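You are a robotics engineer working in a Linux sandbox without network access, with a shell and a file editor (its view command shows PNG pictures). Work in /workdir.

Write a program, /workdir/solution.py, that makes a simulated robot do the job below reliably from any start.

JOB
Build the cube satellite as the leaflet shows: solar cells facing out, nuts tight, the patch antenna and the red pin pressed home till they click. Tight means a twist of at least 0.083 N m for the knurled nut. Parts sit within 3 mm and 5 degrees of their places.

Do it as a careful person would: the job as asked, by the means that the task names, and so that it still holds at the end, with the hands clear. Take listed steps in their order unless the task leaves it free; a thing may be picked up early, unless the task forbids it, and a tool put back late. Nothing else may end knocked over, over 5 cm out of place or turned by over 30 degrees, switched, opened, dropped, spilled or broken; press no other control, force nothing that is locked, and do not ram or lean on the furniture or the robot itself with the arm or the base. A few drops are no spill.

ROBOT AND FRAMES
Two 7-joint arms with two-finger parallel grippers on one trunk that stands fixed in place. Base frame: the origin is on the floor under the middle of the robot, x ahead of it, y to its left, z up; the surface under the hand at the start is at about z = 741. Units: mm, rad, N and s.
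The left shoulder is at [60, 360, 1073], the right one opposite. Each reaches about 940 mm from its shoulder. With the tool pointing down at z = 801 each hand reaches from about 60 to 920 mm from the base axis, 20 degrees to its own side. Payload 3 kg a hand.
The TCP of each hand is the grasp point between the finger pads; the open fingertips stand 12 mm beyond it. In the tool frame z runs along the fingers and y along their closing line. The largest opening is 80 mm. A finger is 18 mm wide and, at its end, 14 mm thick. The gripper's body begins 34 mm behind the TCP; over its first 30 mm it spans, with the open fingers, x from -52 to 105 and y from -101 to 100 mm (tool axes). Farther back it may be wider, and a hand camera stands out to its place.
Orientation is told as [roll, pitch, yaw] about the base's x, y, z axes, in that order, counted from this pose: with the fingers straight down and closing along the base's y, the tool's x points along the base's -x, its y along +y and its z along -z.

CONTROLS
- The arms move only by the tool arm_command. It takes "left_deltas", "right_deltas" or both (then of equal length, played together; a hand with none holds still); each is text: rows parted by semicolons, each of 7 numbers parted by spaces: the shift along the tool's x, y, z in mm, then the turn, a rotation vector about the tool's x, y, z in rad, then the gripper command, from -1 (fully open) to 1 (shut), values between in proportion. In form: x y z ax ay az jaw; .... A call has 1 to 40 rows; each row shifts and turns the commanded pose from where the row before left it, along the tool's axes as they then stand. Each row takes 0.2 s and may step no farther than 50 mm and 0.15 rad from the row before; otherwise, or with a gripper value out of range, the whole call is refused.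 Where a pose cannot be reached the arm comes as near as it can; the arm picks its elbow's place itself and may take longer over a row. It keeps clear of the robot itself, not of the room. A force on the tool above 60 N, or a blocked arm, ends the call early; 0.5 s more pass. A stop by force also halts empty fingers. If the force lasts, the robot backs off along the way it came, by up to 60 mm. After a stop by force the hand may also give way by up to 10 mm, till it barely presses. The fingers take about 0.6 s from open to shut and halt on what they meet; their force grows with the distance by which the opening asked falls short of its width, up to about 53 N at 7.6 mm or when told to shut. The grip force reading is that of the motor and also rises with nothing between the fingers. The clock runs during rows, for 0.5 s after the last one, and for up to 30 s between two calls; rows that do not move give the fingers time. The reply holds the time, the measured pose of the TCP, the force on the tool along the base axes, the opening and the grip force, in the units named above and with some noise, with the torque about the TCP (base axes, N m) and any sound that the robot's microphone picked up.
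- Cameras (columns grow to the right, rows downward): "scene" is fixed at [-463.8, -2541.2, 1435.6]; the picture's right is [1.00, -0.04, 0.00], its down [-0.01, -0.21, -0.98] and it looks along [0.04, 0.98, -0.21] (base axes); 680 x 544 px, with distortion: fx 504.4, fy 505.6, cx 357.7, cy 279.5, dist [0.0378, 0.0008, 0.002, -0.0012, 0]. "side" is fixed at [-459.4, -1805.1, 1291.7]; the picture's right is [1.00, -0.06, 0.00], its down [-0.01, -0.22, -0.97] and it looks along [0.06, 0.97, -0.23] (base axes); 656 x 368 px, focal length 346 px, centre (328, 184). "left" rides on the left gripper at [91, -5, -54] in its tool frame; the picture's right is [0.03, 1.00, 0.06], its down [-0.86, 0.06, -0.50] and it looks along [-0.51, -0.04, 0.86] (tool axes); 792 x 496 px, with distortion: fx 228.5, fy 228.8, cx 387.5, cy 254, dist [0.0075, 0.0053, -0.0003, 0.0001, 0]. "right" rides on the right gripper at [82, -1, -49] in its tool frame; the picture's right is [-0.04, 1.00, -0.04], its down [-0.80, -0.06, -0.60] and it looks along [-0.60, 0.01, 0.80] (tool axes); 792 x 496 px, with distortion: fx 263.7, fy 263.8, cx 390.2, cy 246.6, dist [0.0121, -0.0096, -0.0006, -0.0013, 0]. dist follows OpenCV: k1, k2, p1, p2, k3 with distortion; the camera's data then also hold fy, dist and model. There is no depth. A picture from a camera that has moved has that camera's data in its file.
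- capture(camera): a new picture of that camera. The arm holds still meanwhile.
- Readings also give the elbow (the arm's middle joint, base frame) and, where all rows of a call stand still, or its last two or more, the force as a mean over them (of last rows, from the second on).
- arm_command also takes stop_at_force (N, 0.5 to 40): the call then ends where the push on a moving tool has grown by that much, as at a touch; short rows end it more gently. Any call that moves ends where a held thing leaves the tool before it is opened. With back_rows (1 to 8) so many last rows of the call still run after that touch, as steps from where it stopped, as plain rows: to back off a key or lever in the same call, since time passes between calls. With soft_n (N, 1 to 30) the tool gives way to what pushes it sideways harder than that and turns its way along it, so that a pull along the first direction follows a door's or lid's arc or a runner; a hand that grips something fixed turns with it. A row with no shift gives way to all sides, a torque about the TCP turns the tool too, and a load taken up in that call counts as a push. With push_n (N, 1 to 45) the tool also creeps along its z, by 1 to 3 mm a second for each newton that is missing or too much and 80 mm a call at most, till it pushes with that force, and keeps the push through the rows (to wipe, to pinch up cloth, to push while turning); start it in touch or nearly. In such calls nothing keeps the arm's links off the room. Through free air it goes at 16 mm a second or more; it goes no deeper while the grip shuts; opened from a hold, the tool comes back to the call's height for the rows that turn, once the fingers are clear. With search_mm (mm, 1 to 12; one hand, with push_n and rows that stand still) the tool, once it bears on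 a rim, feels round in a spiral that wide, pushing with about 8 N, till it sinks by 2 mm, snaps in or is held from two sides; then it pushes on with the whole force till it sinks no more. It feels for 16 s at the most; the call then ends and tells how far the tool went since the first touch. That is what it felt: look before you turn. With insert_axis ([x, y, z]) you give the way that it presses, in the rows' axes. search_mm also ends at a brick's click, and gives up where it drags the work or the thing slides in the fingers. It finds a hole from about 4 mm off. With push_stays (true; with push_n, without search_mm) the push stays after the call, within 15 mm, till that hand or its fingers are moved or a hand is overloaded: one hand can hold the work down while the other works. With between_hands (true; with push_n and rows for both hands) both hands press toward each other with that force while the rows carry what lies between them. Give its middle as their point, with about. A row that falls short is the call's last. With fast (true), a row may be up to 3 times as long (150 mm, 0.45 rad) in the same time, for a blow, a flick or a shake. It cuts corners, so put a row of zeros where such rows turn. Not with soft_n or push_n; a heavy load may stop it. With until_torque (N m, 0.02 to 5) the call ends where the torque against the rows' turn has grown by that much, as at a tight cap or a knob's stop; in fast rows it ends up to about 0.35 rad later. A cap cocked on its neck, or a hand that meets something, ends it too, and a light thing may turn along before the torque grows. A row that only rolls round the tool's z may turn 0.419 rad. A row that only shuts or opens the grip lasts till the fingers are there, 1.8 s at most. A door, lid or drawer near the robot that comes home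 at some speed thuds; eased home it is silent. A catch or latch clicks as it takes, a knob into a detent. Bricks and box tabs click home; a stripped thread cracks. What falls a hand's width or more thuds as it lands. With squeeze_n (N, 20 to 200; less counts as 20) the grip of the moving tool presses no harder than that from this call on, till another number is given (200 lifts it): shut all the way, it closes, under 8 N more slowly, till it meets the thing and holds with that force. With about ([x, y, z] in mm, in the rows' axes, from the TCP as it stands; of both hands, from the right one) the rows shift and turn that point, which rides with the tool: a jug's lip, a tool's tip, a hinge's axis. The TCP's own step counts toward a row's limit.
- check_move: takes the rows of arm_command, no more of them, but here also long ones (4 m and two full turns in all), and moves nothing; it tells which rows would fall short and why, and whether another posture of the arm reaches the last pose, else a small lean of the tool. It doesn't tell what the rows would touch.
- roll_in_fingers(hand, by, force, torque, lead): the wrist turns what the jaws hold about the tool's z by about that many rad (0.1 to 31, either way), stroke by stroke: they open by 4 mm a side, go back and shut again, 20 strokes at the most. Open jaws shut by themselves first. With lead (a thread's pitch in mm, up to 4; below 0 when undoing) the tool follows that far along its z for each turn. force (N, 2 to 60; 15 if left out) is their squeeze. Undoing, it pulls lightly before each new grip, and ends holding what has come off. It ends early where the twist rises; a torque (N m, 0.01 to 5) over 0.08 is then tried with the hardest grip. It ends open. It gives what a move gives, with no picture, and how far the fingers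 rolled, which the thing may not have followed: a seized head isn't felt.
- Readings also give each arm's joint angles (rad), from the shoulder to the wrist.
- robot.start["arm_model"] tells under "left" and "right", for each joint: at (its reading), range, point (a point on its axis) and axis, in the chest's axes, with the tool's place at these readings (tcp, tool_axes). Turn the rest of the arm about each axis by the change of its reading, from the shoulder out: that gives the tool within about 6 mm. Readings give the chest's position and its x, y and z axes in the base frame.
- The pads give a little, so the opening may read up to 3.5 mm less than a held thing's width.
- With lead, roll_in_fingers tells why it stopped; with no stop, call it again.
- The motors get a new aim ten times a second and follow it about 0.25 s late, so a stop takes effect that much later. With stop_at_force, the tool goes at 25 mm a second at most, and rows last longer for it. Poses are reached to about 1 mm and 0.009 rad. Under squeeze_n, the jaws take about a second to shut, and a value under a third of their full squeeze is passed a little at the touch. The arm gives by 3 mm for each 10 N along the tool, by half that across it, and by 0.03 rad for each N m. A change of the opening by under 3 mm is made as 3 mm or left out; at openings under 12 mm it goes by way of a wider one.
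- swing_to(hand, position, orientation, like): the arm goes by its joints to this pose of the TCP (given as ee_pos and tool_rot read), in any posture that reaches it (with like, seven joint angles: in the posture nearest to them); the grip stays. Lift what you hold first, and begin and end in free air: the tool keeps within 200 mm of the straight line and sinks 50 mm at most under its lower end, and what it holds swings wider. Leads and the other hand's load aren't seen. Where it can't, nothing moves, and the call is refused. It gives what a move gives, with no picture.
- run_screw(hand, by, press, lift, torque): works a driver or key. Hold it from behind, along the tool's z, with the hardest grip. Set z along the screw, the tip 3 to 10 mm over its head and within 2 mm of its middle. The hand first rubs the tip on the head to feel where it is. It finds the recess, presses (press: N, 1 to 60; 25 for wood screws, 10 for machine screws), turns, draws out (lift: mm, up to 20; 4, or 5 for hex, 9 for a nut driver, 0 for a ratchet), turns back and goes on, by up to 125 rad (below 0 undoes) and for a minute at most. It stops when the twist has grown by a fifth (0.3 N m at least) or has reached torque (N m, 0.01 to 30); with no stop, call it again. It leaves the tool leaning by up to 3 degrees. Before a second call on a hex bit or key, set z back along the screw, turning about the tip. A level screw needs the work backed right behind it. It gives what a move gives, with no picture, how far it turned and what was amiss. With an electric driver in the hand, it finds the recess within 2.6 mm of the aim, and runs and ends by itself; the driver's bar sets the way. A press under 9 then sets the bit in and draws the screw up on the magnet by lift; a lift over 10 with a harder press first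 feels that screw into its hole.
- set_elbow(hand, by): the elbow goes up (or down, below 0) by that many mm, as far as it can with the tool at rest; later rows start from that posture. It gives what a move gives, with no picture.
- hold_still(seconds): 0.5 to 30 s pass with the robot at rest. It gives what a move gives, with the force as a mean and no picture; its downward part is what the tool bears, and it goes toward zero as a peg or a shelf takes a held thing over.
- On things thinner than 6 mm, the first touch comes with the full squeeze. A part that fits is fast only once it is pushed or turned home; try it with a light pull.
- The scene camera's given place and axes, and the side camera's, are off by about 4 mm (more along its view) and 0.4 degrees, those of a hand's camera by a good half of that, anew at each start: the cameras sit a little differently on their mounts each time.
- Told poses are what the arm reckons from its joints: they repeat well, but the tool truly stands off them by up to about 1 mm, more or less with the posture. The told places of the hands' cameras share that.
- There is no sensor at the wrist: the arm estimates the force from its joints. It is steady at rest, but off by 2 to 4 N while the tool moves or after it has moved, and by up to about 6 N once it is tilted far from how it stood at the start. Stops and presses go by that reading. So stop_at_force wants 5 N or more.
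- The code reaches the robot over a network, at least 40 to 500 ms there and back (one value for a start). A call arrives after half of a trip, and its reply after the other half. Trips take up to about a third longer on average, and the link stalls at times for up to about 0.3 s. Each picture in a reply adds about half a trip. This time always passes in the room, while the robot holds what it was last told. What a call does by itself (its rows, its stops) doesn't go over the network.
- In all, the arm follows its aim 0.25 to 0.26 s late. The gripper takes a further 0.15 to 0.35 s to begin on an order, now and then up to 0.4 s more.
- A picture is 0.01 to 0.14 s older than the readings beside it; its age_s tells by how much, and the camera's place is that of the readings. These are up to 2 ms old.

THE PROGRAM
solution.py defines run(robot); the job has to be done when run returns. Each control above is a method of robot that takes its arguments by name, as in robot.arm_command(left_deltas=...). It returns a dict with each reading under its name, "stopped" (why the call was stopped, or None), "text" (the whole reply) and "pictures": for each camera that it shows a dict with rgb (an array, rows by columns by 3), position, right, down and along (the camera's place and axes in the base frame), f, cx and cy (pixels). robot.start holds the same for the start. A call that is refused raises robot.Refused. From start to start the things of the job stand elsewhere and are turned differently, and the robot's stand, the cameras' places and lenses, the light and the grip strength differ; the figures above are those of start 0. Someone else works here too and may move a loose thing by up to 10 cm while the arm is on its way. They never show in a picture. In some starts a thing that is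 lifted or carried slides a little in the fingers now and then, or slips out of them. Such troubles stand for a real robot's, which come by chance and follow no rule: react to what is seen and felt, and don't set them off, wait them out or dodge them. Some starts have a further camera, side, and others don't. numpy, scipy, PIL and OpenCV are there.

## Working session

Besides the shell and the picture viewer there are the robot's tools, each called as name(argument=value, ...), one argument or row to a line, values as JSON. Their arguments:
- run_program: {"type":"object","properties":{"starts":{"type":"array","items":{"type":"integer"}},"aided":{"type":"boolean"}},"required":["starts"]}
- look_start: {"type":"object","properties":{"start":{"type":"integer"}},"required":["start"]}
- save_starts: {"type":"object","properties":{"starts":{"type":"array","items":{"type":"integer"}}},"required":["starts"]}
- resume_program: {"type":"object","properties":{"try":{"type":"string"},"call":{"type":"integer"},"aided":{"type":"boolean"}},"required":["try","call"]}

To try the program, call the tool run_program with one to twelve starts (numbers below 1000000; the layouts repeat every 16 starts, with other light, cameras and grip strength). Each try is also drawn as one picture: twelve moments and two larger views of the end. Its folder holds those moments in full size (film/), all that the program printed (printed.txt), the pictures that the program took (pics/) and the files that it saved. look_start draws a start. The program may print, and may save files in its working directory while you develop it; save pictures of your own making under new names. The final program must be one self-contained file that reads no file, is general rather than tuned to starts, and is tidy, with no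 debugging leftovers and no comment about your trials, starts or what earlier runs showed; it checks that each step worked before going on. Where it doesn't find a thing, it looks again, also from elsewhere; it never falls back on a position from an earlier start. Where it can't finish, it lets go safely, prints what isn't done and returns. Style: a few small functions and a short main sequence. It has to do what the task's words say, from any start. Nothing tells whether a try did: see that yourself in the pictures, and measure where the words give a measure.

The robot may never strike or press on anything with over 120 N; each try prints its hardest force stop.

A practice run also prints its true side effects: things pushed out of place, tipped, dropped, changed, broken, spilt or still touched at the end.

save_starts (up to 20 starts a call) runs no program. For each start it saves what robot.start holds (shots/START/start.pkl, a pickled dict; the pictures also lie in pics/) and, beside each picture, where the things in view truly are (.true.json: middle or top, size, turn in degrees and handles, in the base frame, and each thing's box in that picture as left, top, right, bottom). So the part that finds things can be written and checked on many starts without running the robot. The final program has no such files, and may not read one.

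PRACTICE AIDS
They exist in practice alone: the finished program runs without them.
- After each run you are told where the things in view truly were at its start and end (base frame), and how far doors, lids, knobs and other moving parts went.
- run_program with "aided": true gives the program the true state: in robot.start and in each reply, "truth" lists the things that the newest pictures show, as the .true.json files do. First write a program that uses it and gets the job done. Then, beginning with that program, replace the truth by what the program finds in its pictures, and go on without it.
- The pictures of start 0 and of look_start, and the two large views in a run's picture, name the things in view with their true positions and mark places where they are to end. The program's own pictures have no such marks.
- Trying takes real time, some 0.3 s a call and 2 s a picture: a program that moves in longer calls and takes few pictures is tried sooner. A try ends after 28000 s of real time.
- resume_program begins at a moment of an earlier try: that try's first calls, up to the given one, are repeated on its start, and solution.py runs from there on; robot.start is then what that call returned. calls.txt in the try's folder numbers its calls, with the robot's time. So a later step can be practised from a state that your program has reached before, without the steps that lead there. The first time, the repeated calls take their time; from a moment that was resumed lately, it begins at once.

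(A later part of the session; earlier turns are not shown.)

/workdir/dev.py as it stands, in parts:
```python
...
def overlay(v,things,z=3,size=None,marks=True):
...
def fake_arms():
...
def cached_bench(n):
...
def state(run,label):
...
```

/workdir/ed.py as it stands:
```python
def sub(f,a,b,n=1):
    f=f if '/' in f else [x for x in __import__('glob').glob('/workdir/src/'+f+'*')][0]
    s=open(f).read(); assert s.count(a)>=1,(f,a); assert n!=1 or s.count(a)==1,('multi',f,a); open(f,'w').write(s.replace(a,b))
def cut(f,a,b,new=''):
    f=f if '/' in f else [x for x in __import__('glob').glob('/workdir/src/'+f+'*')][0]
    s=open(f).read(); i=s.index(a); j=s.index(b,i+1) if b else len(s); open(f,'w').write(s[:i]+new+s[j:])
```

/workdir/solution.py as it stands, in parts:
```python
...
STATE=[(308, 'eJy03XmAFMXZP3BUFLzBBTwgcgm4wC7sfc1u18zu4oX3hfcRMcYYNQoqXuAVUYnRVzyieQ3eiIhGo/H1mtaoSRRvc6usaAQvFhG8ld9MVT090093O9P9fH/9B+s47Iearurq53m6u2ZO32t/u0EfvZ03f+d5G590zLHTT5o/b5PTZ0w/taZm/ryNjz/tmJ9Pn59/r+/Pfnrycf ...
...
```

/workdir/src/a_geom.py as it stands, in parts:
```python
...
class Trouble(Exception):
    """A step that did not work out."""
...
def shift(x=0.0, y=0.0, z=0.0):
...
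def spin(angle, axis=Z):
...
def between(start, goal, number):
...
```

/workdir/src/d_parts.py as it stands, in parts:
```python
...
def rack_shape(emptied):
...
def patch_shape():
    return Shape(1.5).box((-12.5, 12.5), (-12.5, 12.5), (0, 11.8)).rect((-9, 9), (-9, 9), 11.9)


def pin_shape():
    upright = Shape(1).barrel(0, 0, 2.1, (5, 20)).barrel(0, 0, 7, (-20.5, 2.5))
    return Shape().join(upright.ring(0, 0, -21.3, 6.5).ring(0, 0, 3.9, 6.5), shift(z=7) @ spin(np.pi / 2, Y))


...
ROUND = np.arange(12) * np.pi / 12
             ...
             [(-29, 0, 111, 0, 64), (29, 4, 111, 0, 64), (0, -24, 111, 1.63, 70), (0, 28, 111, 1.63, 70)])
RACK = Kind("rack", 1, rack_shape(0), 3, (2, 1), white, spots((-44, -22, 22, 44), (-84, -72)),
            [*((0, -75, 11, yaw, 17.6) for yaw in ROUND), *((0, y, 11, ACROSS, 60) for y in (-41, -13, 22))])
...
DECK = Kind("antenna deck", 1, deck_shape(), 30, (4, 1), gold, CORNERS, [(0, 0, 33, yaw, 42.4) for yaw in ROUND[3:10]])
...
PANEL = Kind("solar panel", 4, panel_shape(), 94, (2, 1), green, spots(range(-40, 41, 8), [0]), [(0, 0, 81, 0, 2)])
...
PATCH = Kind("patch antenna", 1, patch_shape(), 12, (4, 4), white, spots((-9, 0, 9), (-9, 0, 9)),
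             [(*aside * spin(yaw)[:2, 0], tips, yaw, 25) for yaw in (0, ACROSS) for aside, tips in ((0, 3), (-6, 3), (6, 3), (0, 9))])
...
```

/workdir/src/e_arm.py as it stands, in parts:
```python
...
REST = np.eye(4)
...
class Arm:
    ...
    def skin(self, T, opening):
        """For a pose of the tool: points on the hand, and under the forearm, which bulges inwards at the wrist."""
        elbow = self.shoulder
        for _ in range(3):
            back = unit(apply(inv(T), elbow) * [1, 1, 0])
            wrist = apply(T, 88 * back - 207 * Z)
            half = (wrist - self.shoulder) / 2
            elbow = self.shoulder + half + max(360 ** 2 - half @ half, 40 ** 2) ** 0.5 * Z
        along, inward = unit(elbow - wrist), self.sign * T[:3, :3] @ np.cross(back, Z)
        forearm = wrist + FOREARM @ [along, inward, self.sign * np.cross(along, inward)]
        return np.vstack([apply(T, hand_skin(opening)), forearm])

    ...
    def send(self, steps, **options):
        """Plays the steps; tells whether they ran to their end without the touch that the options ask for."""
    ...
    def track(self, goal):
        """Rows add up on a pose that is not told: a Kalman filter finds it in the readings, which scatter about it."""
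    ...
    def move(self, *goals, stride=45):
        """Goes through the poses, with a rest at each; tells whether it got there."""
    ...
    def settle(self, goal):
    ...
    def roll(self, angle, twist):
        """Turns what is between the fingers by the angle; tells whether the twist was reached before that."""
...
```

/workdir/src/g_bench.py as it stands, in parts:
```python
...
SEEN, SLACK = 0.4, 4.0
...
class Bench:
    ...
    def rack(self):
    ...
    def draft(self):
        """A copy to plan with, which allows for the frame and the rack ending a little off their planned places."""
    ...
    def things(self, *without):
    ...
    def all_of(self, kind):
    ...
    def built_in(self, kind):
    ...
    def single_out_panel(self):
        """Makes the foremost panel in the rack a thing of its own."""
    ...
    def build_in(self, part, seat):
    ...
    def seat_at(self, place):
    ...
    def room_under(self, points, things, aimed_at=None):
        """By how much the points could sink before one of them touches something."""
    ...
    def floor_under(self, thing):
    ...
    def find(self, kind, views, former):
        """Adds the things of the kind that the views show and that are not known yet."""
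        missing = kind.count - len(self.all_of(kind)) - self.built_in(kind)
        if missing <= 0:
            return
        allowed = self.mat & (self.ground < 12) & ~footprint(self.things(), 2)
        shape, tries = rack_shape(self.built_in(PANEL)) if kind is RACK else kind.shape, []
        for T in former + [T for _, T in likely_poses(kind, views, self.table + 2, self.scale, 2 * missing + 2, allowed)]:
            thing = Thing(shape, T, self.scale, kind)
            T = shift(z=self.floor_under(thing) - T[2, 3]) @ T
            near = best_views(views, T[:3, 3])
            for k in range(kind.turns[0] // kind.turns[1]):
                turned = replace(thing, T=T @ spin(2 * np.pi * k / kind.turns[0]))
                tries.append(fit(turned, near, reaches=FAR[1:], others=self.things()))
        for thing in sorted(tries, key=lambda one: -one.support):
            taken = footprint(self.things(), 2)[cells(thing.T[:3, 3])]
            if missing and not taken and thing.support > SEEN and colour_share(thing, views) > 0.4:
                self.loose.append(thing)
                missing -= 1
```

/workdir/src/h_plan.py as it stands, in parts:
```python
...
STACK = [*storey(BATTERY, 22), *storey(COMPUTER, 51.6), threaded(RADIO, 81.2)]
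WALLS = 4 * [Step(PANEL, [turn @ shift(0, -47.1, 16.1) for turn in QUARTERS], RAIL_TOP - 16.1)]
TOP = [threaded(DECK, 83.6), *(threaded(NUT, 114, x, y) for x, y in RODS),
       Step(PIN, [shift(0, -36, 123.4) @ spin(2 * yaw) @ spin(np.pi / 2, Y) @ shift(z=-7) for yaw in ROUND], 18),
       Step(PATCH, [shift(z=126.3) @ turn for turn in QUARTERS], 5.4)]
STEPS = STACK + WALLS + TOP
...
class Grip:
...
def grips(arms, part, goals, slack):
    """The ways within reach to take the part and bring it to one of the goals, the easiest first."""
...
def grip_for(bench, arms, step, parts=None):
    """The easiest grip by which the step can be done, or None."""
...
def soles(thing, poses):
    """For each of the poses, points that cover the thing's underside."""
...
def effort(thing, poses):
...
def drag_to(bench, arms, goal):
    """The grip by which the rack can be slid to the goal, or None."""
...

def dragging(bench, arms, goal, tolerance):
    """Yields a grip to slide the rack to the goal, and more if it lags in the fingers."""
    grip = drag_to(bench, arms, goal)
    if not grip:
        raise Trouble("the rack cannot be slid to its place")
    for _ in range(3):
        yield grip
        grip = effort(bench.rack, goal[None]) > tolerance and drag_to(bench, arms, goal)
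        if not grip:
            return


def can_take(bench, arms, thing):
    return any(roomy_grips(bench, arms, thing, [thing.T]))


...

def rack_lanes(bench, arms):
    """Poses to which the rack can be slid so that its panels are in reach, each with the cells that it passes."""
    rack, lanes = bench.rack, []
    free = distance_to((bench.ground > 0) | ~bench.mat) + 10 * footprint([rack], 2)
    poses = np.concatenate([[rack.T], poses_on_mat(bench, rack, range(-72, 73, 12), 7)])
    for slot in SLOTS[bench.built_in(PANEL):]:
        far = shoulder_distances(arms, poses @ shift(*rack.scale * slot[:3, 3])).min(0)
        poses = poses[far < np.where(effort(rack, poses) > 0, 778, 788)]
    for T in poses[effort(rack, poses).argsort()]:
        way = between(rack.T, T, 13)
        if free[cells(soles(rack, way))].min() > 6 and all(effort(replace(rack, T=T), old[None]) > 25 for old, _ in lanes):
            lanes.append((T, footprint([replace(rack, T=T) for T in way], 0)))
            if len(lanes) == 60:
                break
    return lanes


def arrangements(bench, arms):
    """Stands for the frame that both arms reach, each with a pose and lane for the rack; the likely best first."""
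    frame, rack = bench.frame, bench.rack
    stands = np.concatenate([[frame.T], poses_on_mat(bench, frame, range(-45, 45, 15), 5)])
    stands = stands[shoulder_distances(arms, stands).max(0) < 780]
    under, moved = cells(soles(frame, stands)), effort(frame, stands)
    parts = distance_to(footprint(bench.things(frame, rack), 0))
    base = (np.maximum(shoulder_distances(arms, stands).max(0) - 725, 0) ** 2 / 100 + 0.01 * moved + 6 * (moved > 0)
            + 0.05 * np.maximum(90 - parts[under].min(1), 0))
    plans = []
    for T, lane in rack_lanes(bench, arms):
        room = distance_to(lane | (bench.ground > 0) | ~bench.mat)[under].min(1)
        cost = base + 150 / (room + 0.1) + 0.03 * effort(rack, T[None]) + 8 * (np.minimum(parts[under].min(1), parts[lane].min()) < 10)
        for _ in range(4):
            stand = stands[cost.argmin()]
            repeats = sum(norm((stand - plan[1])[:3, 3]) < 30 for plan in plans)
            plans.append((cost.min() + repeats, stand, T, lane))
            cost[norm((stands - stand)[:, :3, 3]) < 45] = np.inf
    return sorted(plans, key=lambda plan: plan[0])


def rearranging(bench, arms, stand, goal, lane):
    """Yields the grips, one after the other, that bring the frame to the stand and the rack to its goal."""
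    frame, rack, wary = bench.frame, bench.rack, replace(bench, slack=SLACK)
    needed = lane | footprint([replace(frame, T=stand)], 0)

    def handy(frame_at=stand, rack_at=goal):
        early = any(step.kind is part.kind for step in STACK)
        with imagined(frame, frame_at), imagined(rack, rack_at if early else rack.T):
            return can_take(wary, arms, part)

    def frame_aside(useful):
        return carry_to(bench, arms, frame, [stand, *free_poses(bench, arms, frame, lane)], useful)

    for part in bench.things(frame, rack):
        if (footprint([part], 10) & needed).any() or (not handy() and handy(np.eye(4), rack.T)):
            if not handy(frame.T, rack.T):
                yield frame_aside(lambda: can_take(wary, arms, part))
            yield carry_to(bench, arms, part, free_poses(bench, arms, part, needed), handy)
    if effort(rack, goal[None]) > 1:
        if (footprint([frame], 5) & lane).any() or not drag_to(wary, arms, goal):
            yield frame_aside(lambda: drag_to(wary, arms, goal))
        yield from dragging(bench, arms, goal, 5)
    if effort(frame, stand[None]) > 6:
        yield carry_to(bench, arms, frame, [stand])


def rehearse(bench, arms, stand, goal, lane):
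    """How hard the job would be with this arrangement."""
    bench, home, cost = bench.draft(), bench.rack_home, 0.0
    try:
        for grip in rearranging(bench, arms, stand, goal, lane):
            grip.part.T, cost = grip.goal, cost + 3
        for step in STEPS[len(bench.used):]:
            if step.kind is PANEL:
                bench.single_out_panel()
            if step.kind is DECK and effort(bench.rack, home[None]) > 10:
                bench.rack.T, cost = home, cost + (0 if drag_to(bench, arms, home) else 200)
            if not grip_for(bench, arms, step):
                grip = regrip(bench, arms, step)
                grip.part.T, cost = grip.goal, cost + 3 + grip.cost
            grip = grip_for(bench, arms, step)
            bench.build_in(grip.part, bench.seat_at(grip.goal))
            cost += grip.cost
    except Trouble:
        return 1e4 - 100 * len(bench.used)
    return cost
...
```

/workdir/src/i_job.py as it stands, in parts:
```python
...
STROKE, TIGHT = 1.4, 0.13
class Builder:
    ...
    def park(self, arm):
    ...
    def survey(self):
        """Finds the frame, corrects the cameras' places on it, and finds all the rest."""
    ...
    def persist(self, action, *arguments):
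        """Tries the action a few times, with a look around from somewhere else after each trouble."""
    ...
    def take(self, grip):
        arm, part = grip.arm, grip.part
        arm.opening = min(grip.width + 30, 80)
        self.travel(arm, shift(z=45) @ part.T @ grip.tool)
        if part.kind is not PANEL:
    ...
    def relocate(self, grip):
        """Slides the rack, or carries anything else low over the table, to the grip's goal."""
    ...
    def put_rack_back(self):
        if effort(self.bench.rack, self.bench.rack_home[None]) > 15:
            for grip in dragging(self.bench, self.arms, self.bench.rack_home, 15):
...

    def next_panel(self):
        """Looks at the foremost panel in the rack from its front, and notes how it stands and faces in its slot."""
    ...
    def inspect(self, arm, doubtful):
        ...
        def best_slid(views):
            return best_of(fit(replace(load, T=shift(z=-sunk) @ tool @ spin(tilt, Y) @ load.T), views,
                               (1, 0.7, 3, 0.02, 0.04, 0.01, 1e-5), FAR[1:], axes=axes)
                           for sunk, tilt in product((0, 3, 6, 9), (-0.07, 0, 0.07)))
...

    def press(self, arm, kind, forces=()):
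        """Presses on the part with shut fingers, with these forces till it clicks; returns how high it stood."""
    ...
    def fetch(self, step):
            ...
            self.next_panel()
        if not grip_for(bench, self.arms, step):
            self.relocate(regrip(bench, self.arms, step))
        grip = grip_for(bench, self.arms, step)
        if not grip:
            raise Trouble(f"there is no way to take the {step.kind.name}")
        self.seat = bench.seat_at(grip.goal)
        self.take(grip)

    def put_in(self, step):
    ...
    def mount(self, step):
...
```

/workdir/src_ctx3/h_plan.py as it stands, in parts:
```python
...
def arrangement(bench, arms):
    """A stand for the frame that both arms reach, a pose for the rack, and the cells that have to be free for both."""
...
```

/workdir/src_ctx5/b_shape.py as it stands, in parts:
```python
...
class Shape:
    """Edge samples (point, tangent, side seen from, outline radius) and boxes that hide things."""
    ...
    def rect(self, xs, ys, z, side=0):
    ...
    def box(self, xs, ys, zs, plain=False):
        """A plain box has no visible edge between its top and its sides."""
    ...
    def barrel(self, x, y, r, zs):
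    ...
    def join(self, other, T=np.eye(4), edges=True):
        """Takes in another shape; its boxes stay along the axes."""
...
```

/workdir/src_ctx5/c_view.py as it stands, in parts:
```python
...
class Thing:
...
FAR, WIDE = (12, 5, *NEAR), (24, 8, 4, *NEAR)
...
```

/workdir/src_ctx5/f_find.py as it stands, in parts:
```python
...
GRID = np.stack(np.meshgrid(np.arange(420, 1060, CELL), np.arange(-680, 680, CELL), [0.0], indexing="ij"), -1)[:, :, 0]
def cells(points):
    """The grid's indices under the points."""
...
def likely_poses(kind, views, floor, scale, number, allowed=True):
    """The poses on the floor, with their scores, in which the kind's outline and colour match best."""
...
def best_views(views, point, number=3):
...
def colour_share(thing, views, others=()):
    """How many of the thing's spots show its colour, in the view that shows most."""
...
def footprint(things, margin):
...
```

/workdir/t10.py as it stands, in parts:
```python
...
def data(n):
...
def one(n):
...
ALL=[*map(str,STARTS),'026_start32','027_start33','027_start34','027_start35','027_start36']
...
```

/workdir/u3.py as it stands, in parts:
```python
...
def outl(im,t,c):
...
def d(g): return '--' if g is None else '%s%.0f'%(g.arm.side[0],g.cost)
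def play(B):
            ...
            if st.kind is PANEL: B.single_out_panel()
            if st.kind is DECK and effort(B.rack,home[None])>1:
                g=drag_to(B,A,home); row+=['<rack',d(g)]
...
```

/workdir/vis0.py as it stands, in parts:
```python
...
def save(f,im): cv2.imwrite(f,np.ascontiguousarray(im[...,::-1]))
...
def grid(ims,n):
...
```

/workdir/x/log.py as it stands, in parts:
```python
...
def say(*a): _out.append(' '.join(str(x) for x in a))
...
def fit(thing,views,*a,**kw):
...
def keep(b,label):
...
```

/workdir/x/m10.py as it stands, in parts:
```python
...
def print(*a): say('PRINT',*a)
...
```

```bash
cd /workdir && export OMP_NUM_THREADS=1; python3 - <<'E'
from ed import *
sub('d_','rack_shape(0), 3, (2, 1)','rack_shape(0), 3, (1, 1)')
cut('g_','        allowed = self.mat',None,'''        allowed = self.mat & (GRID[..., 0] < 1000) & (self.ground < 12) & ~footprint(self.things(), 2)
        poses = likely_poses(kind, views, self.table + 2, self.scale, 2 * missing + 2, allowed)
        shape, tries = rack_shape(self.built_in(PANEL)) if kind is RACK else kind.shape, []
        for score, T in poses + [(1.25 * best, T) for best, _ in poses[:1] for T in former]:
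            T = shift(z=self.floor_under(Thing(shape, T, self.scale)) - T[2, 3]) @ T
            near = best_views(views, T[:3, 3])
            for k in range(kind.turns[0] // kind.turns[1]):
                thing = Thing(shape, T @ spin(2 * np.pi * k / kind.turns[0]), self.scale, kind)
                tries.append((score, fit(thing, near, reaches=FAR[1:], others=self.things())))
        for _, thing in sorted(tries, key=lambda one: -one[0] * one[1].support):
            taken = footprint(self.things(), 2)[cells(thing.T[:3, 3])]
            if missing and not taken and thing.support > SEEN and colour_share(thing, views) > 0.4:
                self.loose.append(thing)
                missing -= 1
''')
sub('d_','Shape(1).barrel(0, 0, 2.1, (5, 20))','Shape(1).barrel(0, 0, 2.2, (5, 20))')
E
python3 t10.py; cat > u5.py <<'E'
from dev import *
A=fake_arms(); B=cached_bench(0)
c,*plan=arrangements(B,A)[0]
for g in rearranging(B,A,*plan): g.part.T=g.goal
for st in STACK+WALLS:
    if st.kind is PANEL: B.single_out_panel()
    g=grip_for(B,A,st); B.build_in(g.part,B.seat_at(g.goal))
rows=[]
for g in grips(A,B.rack,[B.rack_home],0):
    r=[min((round(float(B.room_under(g.skin(T),[t] if t else [])),1),t.kind.name[:4] if t else '') for t in th+[None]) for T,th in((B.rack.T,B.things()),(B.rack_home,B.things(B.rack)))]
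    rows.append((min(r),r,g.arm.side,g.tool[:3,3].round().tolist()))
for r in sorted(rows)[-5:]: print(r[1:])
E
python3 u5.py
```

```text
18 bat:72 com:71 rad:73 dec:70 spa:84,83,81,79 nut:91,91,92,91 pat:61? saf:61? rac:61 20s
17 bat:73 com:73 rad:74 dec:70 spa:89,86,86,88 nut:94,94?,94,92 pat:55? saf:61? rac:79 20s
20 bat:69 com:69 rad:73 dec:65 spa:63,62,56,43 nut:92,88,90,87? pat:52? saf:58? rac:56 19s
19 bat:65 com:69 rad:68 dec:77 spa:82,78,80,71 nut:82,84,84,78 pat:59 saf:69 rac:63 20s
21 bat:61 com:67 rad:71 dec:63 spa:88,88,88,86 nut:95?,95,95,94 pat:57? saf:84? rac:80 20s
22 bat:77 com:74 rad:80 dec:77 spa:80,77,77,68 nut:87,86?,89,87 pat:49? saf:63? rac:78 19s
23 bat:71 com:71 rad:76 dec:68 spa:89,89,88,89 nut:95?,95,95,95 pat:60? saf:74? rac:78 18s
24 bat:67 com:63 rad:66 dec:67 spa:88,85,86,85 nut:95,94?,95,95 pat:57? saf:71? rac:75 20s
27 bat:76 com:76 rad:74 dec:79 spa:73,76,72,73 nut:87,79?,79,78 pat:42? saf:84? rac:69 18s
25 bat:50 com:70 rad:66 dec:63 spa:73,73,71,68 nut:83,75,71,73 pat:54 saf:63 rac:64 21s
28 bat:61 com:61 rad:68 dec:61 spa:79,72,75,68 nut:91,92,94,90? pat:53? saf:57? rac:64 19s
29 bat:71 com:80 rad:80 dec:75 spa:85,84,81,80 nut:94,92,93,89? pat:52? saf:75? rac:83 21s
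30 bat:57 com:77 rad:76 dec:75 spa:67,65![-1.  2.  2.]1,54,53 nut:69?,66,65,65 pat:50? saf:76? rac:72 23s
31 bat:72 com:77 rad:78 dec:80 spa:87,84,78,73 nut:91,87,92,87? pat:60? saf:71? rac:73 21s
026_start32 bat:68 com:67 rad:68 dec:64 spa:92,91,89,90 nut:95?,95,95,95 pat:65? saf:79? rac:77 20s
027_start33 bat:71 com:60 rad:77 dec:76 spa:89,87,88,89 nut:92?,93,94,94 pat:51? saf:74? rac:75 21s
027_start35 bat:75 com:78 rad:78 dec:82 spa:93,91,91,89 nut:91?,89,90,92 pat:85? saf:59? rac:68 20s
027_start34 bat:76 com:73 rad:74 dec:72 spa:87,88,89,88 nut:95,95?,95,95 pat:64 saf:69 rac:78 24s
027_start36 bat:73 com:73 rad:77 dec:69 spa:94,95,95,88 nut:95,95,95?,95 pat:53? saf:67? rac:64 21s
([(-49.7, 'fram'), (10.6, '')], 'right', [0.0, -40.0, 23.0])
([(-43.8, 'fram'), (-39.1, 'fram')], 'right', [0.0, 21.0, 25.0])
([(-43.8, 'fram'), (-39.1, 'fram')], 'right', [0.0, 21.0, 25.0])
([(-22.2, 'fram'), (10.6, '')], 'right', [0.0, -73.0, 24.0])
([(-12.9, 'rack'), (10.6, '')], 'right', [0.0, -73.0, 23.0])
```

```bash
cd /workdir && export OMP_NUM_THREADS=1; python3 - <<'E'
from ed import *
cut('h_','def dragging','def can_take')
sub('h_','def rack_lanes','''def lane_to(rack, goal):
    return footprint([replace(rack, T=T) for T in between(rack.T, goal, 13)], 0)


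def rack_goals''')
sub('h_','so that its panels are in reach, each with the cells that it passes."""\n    rack, lanes = bench.rack, []','so that its panels are in reach."""\n    rack, goals = bench.rack, []')
cut('h_','        if free[cells(soles(rack, way))]','def arrangements','''        if free[cells(soles(rack, way))].min() > 6 and all(effort(replace(rack, T=T), old[None]) > 25 for old in goals):
            goals.append(T)
            if len(goals) == 60:
                break
    return goals


''')
sub('h_','each with a pose and lane for the rack','each with a goal for the rack')
sub('h_','''    for T, lane in rack_lanes(bench, arms):
''','''    for T in rack_goals(bench, arms):
        lane = lane_to(rack, T)
''')
sub('h_','stand, T, lane))','stand, T))')
sub('h_','def rearranging(bench, arms, stand, goal, lane):','def rearranging(bench, arms, stand, goal):')
sub('h_','''    needed = lane | ''','''    lane = lane_to(rack, goal)
    needed = lane | ''')
cut('h_','    if effort(rack, goal[None]) > 1:','    if effort(frame, stand','''    for tolerance in 1, 5, 8:
        if effort(rack, goal[None]) > tolerance:
            if (footprint([frame], 3) & lane).any() or not drag_to(bench, arms, goal):
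                yield frame_aside(lambda: drag_to(wary, arms, goal))
            yield drag_to(bench, arms, goal)
''')
cut('h_','def rehearse','            if not grip_for(bench','''def tidying(bench, arms):
    """Yields the grips that bring the rack back to where it stood."""
    if effort(bench.rack, bench.rack_home[None]) > 15:
        yield from rearranging(bench, arms, bench.frame.T, bench.rack_home)


def rehearse(bench, arms, stand, goal):
    """How hard the rest of the job would be with this arrangement."""
    bench, cost = bench.draft(), 0.0
    try:
        for grip in rearranging(bench, arms, stand, goal):
            grip.part.T, cost = grip.goal, cost + 3
        for step in STEPS[len(bench.used):]:
            if step.kind is PANEL:
                bench.single_out_panel()
            for grip in tidying(bench, arms) if step.kind is DECK else []:
                grip.part.T, cost = grip.goal, cost + 8 * (grip.part is not bench.rack)
''')
cut('i_','        if effort(self.bench.rack, self.bench.rack_home','    def next_panel','''        for grip in tidying(self.bench, self.arms):
            self.relocate(grip)

''')
sub('i_','''        arm, part = grip.arm, grip.part
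        self.take(grip)
''','''        if not grip:
            raise Trouble("the rack cannot be slid as planned")
        arm, part = grip.arm, grip.part
        self.take(grip)
''')
cut('/workdir/u3.py','            if st.kind is DECK and','            g=grip_for(B,A,st)\n','''            for g in tidying(B,A) if st.kind is DECK else []: g.part.T=g.goal; outl(im,g.part,(255,128,0)); row+=['<'+g.part.kind.name[:3],d(g)]
''')
cut('i_','        for _ in range(3):\n            arm.settle(start)','    def press(','''        for _ in range(4):
            arm.settle(start)
            arm.send(4 * [0, *4 * [spin(STROKE / 4)], 21, *4 * [spin(-STROKE / 4)]], squeeze_n=20)
        felt = []
        while felt[-2:] != [True, True]:
            if len(felt) == 30:
                raise Trouble("the nut does not get tight")
            arm.settle(start)
            felt.append(arm.roll(1.15, TIGHT))
        arm.settle(start)
        arm.send([0, shift(z=6), REST, *5 * [spin(0.05)], REST, shift(z=-6), REST, 21], squeeze_n=200)
        arm.track(start @ spin(0.25))
        arm.move(shift(z=30) @ arm.aim)

''')
sub('i_','(1, 0.7, 3, 0.02, 0.04, 0.01, 1e-5)','(1, 0.7, 3, 0.02, 0.04, 0.02, 1e-5)')
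sub('h_','shift(0, -36, 123.4)','shift(0, -36, 124.5)')
sub('h_','for yaw in ROUND], 18)','for yaw in ROUND], 17)')
E
(python3 u3.py 0 17 18 19 20 21 22 23 > o1.txt & python3 u3.py 24 25 27 28 29 30 31 > o2.txt; wait; cat o1.txt o2.txt | cut -c1-220)
```

```text
0 91s [726. 631.] >fra r3 >rac r13 >fra r3 | <fra r3 <rac r5 <fra r3 > r2 re:r13 94s
17 27s [722. 648.] >knu r1 >fra l3 >rac r12 >fra l3 | ba:l9 <rac l7 > l1 re:l13 30s
18 8s [698. 719.] >rac r12 >fra l6 | ba:l12 co:l4 <rac r2 > l1 re:l13 9s
19 13s [645. 748.] >fra l3 >rac l12 >fra l3 | <rac r2 > r5 re:l13 20s
20 15s [617. 725.] >fra l3 >rac r14 | <rac r6 > r1 re:r13 16s
21 8s [644. 728.] >fra l3 >rac l12 >fra l3 | <rac r3 > r1 re:r13 10s
22 13s [712. 722.] >fra l3 >red r10 >fra l3 | ba:l5 co:l10 > r1 re:l13 23s
23 6s [722. 648.] >fra l3 >rac l14 >fra l3 | <fra l3 <rac r7 <fra l3 > r3 re:r13 8s
24 14s [666. 718.] >red l1 >fra l4 >rac r12 | <rac r4 re:r13 15s
25 30s [708. 644.] >fra r3 >rac r12 >fra l3 | <rac r3 > l6 re:l13 33s
27 8s [680. 721.] >rac r12 >fra l3 | <rac r2 > l5 re:l13 11s
28 14s [626. 732.] >spa r1 >fra l3 >rac l12 >fra l3 | <rac r3 re:r12 21s
29 30s [686. 696.] >fra l3 >red l8 >rac r12 >fra l3 | <rac r3 > l2 re:r13 34s
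30 6s [724. 694.] >red r1 >rac r12 >fra l10 | <rac r2 > r1 re:r13 7s
31 11s [694. 724.] >red l1 >fra r3 >rac r12 >fra l3 | sp:l5 <rac r2 > l2 re:r13 14s
```

```bash
cd /workdir && export OMP_NUM_THREADS=1; sed -i 's/cost + 8 \* (grip.part is not bench.rack)/cost + 20 * (grip.part is not bench.rack)/' src/h_plan.py; cat > t11.py <<'E'
from t10 import *
S=[patch_shape(),Shape(1.5).box((-12.5,12.5),(-12.5,12.5),(0,11.8)),Shape(1.5).box((-12.5,12.5),(-12.5,12.5),(0,11.8),True),Shape(1.5).box((-12.5,12.5),(-12.5,12.5),(0,11.8)).join(Shape(5).rect((-9,9),(-9,9),11.9))]
R=[];ims=[]
for n in ALL:
    b,V,truth=data(n); p=(state(n,'survey') if '_' in n else cached_bench(int(n))).all_of(PATCH)[0]; near=best_views(V,p.T[:3,3])
    R.append([fit(replace(p,shape=s),near,reaches=FAR[1:]).support for s in S]); ims.append(overlay(near[-1],[p],size=180,marks=len(ims)%2))
print((100*np.array(R).T).astype(int)); save('v/t.png',grid(ims[:14],7))
E
python3 t11.py; cat > x/m9.py <<'E'
FAST=True
if FAST: Builder.screw_on=lambda b,arm: None
_print=print
def print(*a): say('PRINT',*a)
def main(b):
    B=b.bench
    if not STATE:
        b.survey(); say('table',B.table,'size',B.scale*130,[a.lens[:3,3] for a in b.arms],[(t.kind.name[:4],int(100*t.support)) for t in B.loose]); keep(b,'survey')
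    if not B.used: b.persist(b.arrange); keep(b,'arranged')
    for i,step in list(enumerate(STEPS))[len(B.used):]:
        if step.kind is DECK: b.persist(b.put_rack_back); keep(b,'rack')
        b.mount(step); truth(step.kind.name[-3:],'frame'); keep(b,'step%d'%i)
    for a in b.arms: b.park(a)
    print('done'); _print('done')
E
python3 mk.py x/m9.py
```

```text
[[55 61 56 53 56 49 61 57 54 43 53 52 50 60 64 51 64 86 53]
 [74 84 67 74 75 70 81 80 73 61 73 72 69 72 82 70 82 87 69]
 [69 78 68 65 68 66 76 73 69 55 70 68 69 63 77 58 78 80 58]
 [66 75 62 65 68 61 72 70 65 53 65 64 62 67 75 62 75 87 62]]
```

View /workdir/v/t.png

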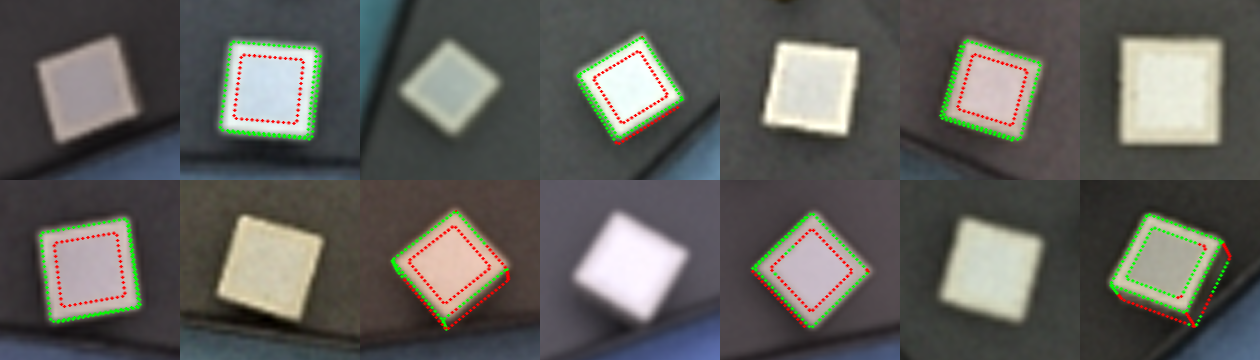

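```bash
cd /workdir && python3 - <<'E'
from ed import *
sub('d_','(0, 11.8)).rect((-9, 9), (-9, 9), 11.9)','(0, 11.8))')
E
python3 mk.py x/m9.py; cat > sm.sh <<'E'
#!/bin/bash
# sm.sh runprefix : one-line summary per try
for d in runs/$1*; do echo "$(basename $d): $(grep -E "^PRINT|STATE|Trouble|Error|Refused" $d/log.txt | grep -v "raise " | awk '/STATE/{s=$3; t=$NF; next} {sub(/PRINT (Looking again, as )?/,""); sub(/<run_path>./,""); printf "[%s] %s; ", s, $0} END{print "real",t}' | cut -c1-420)"; done
E
chmod +x sm.sh
```

```text
(no output)
```

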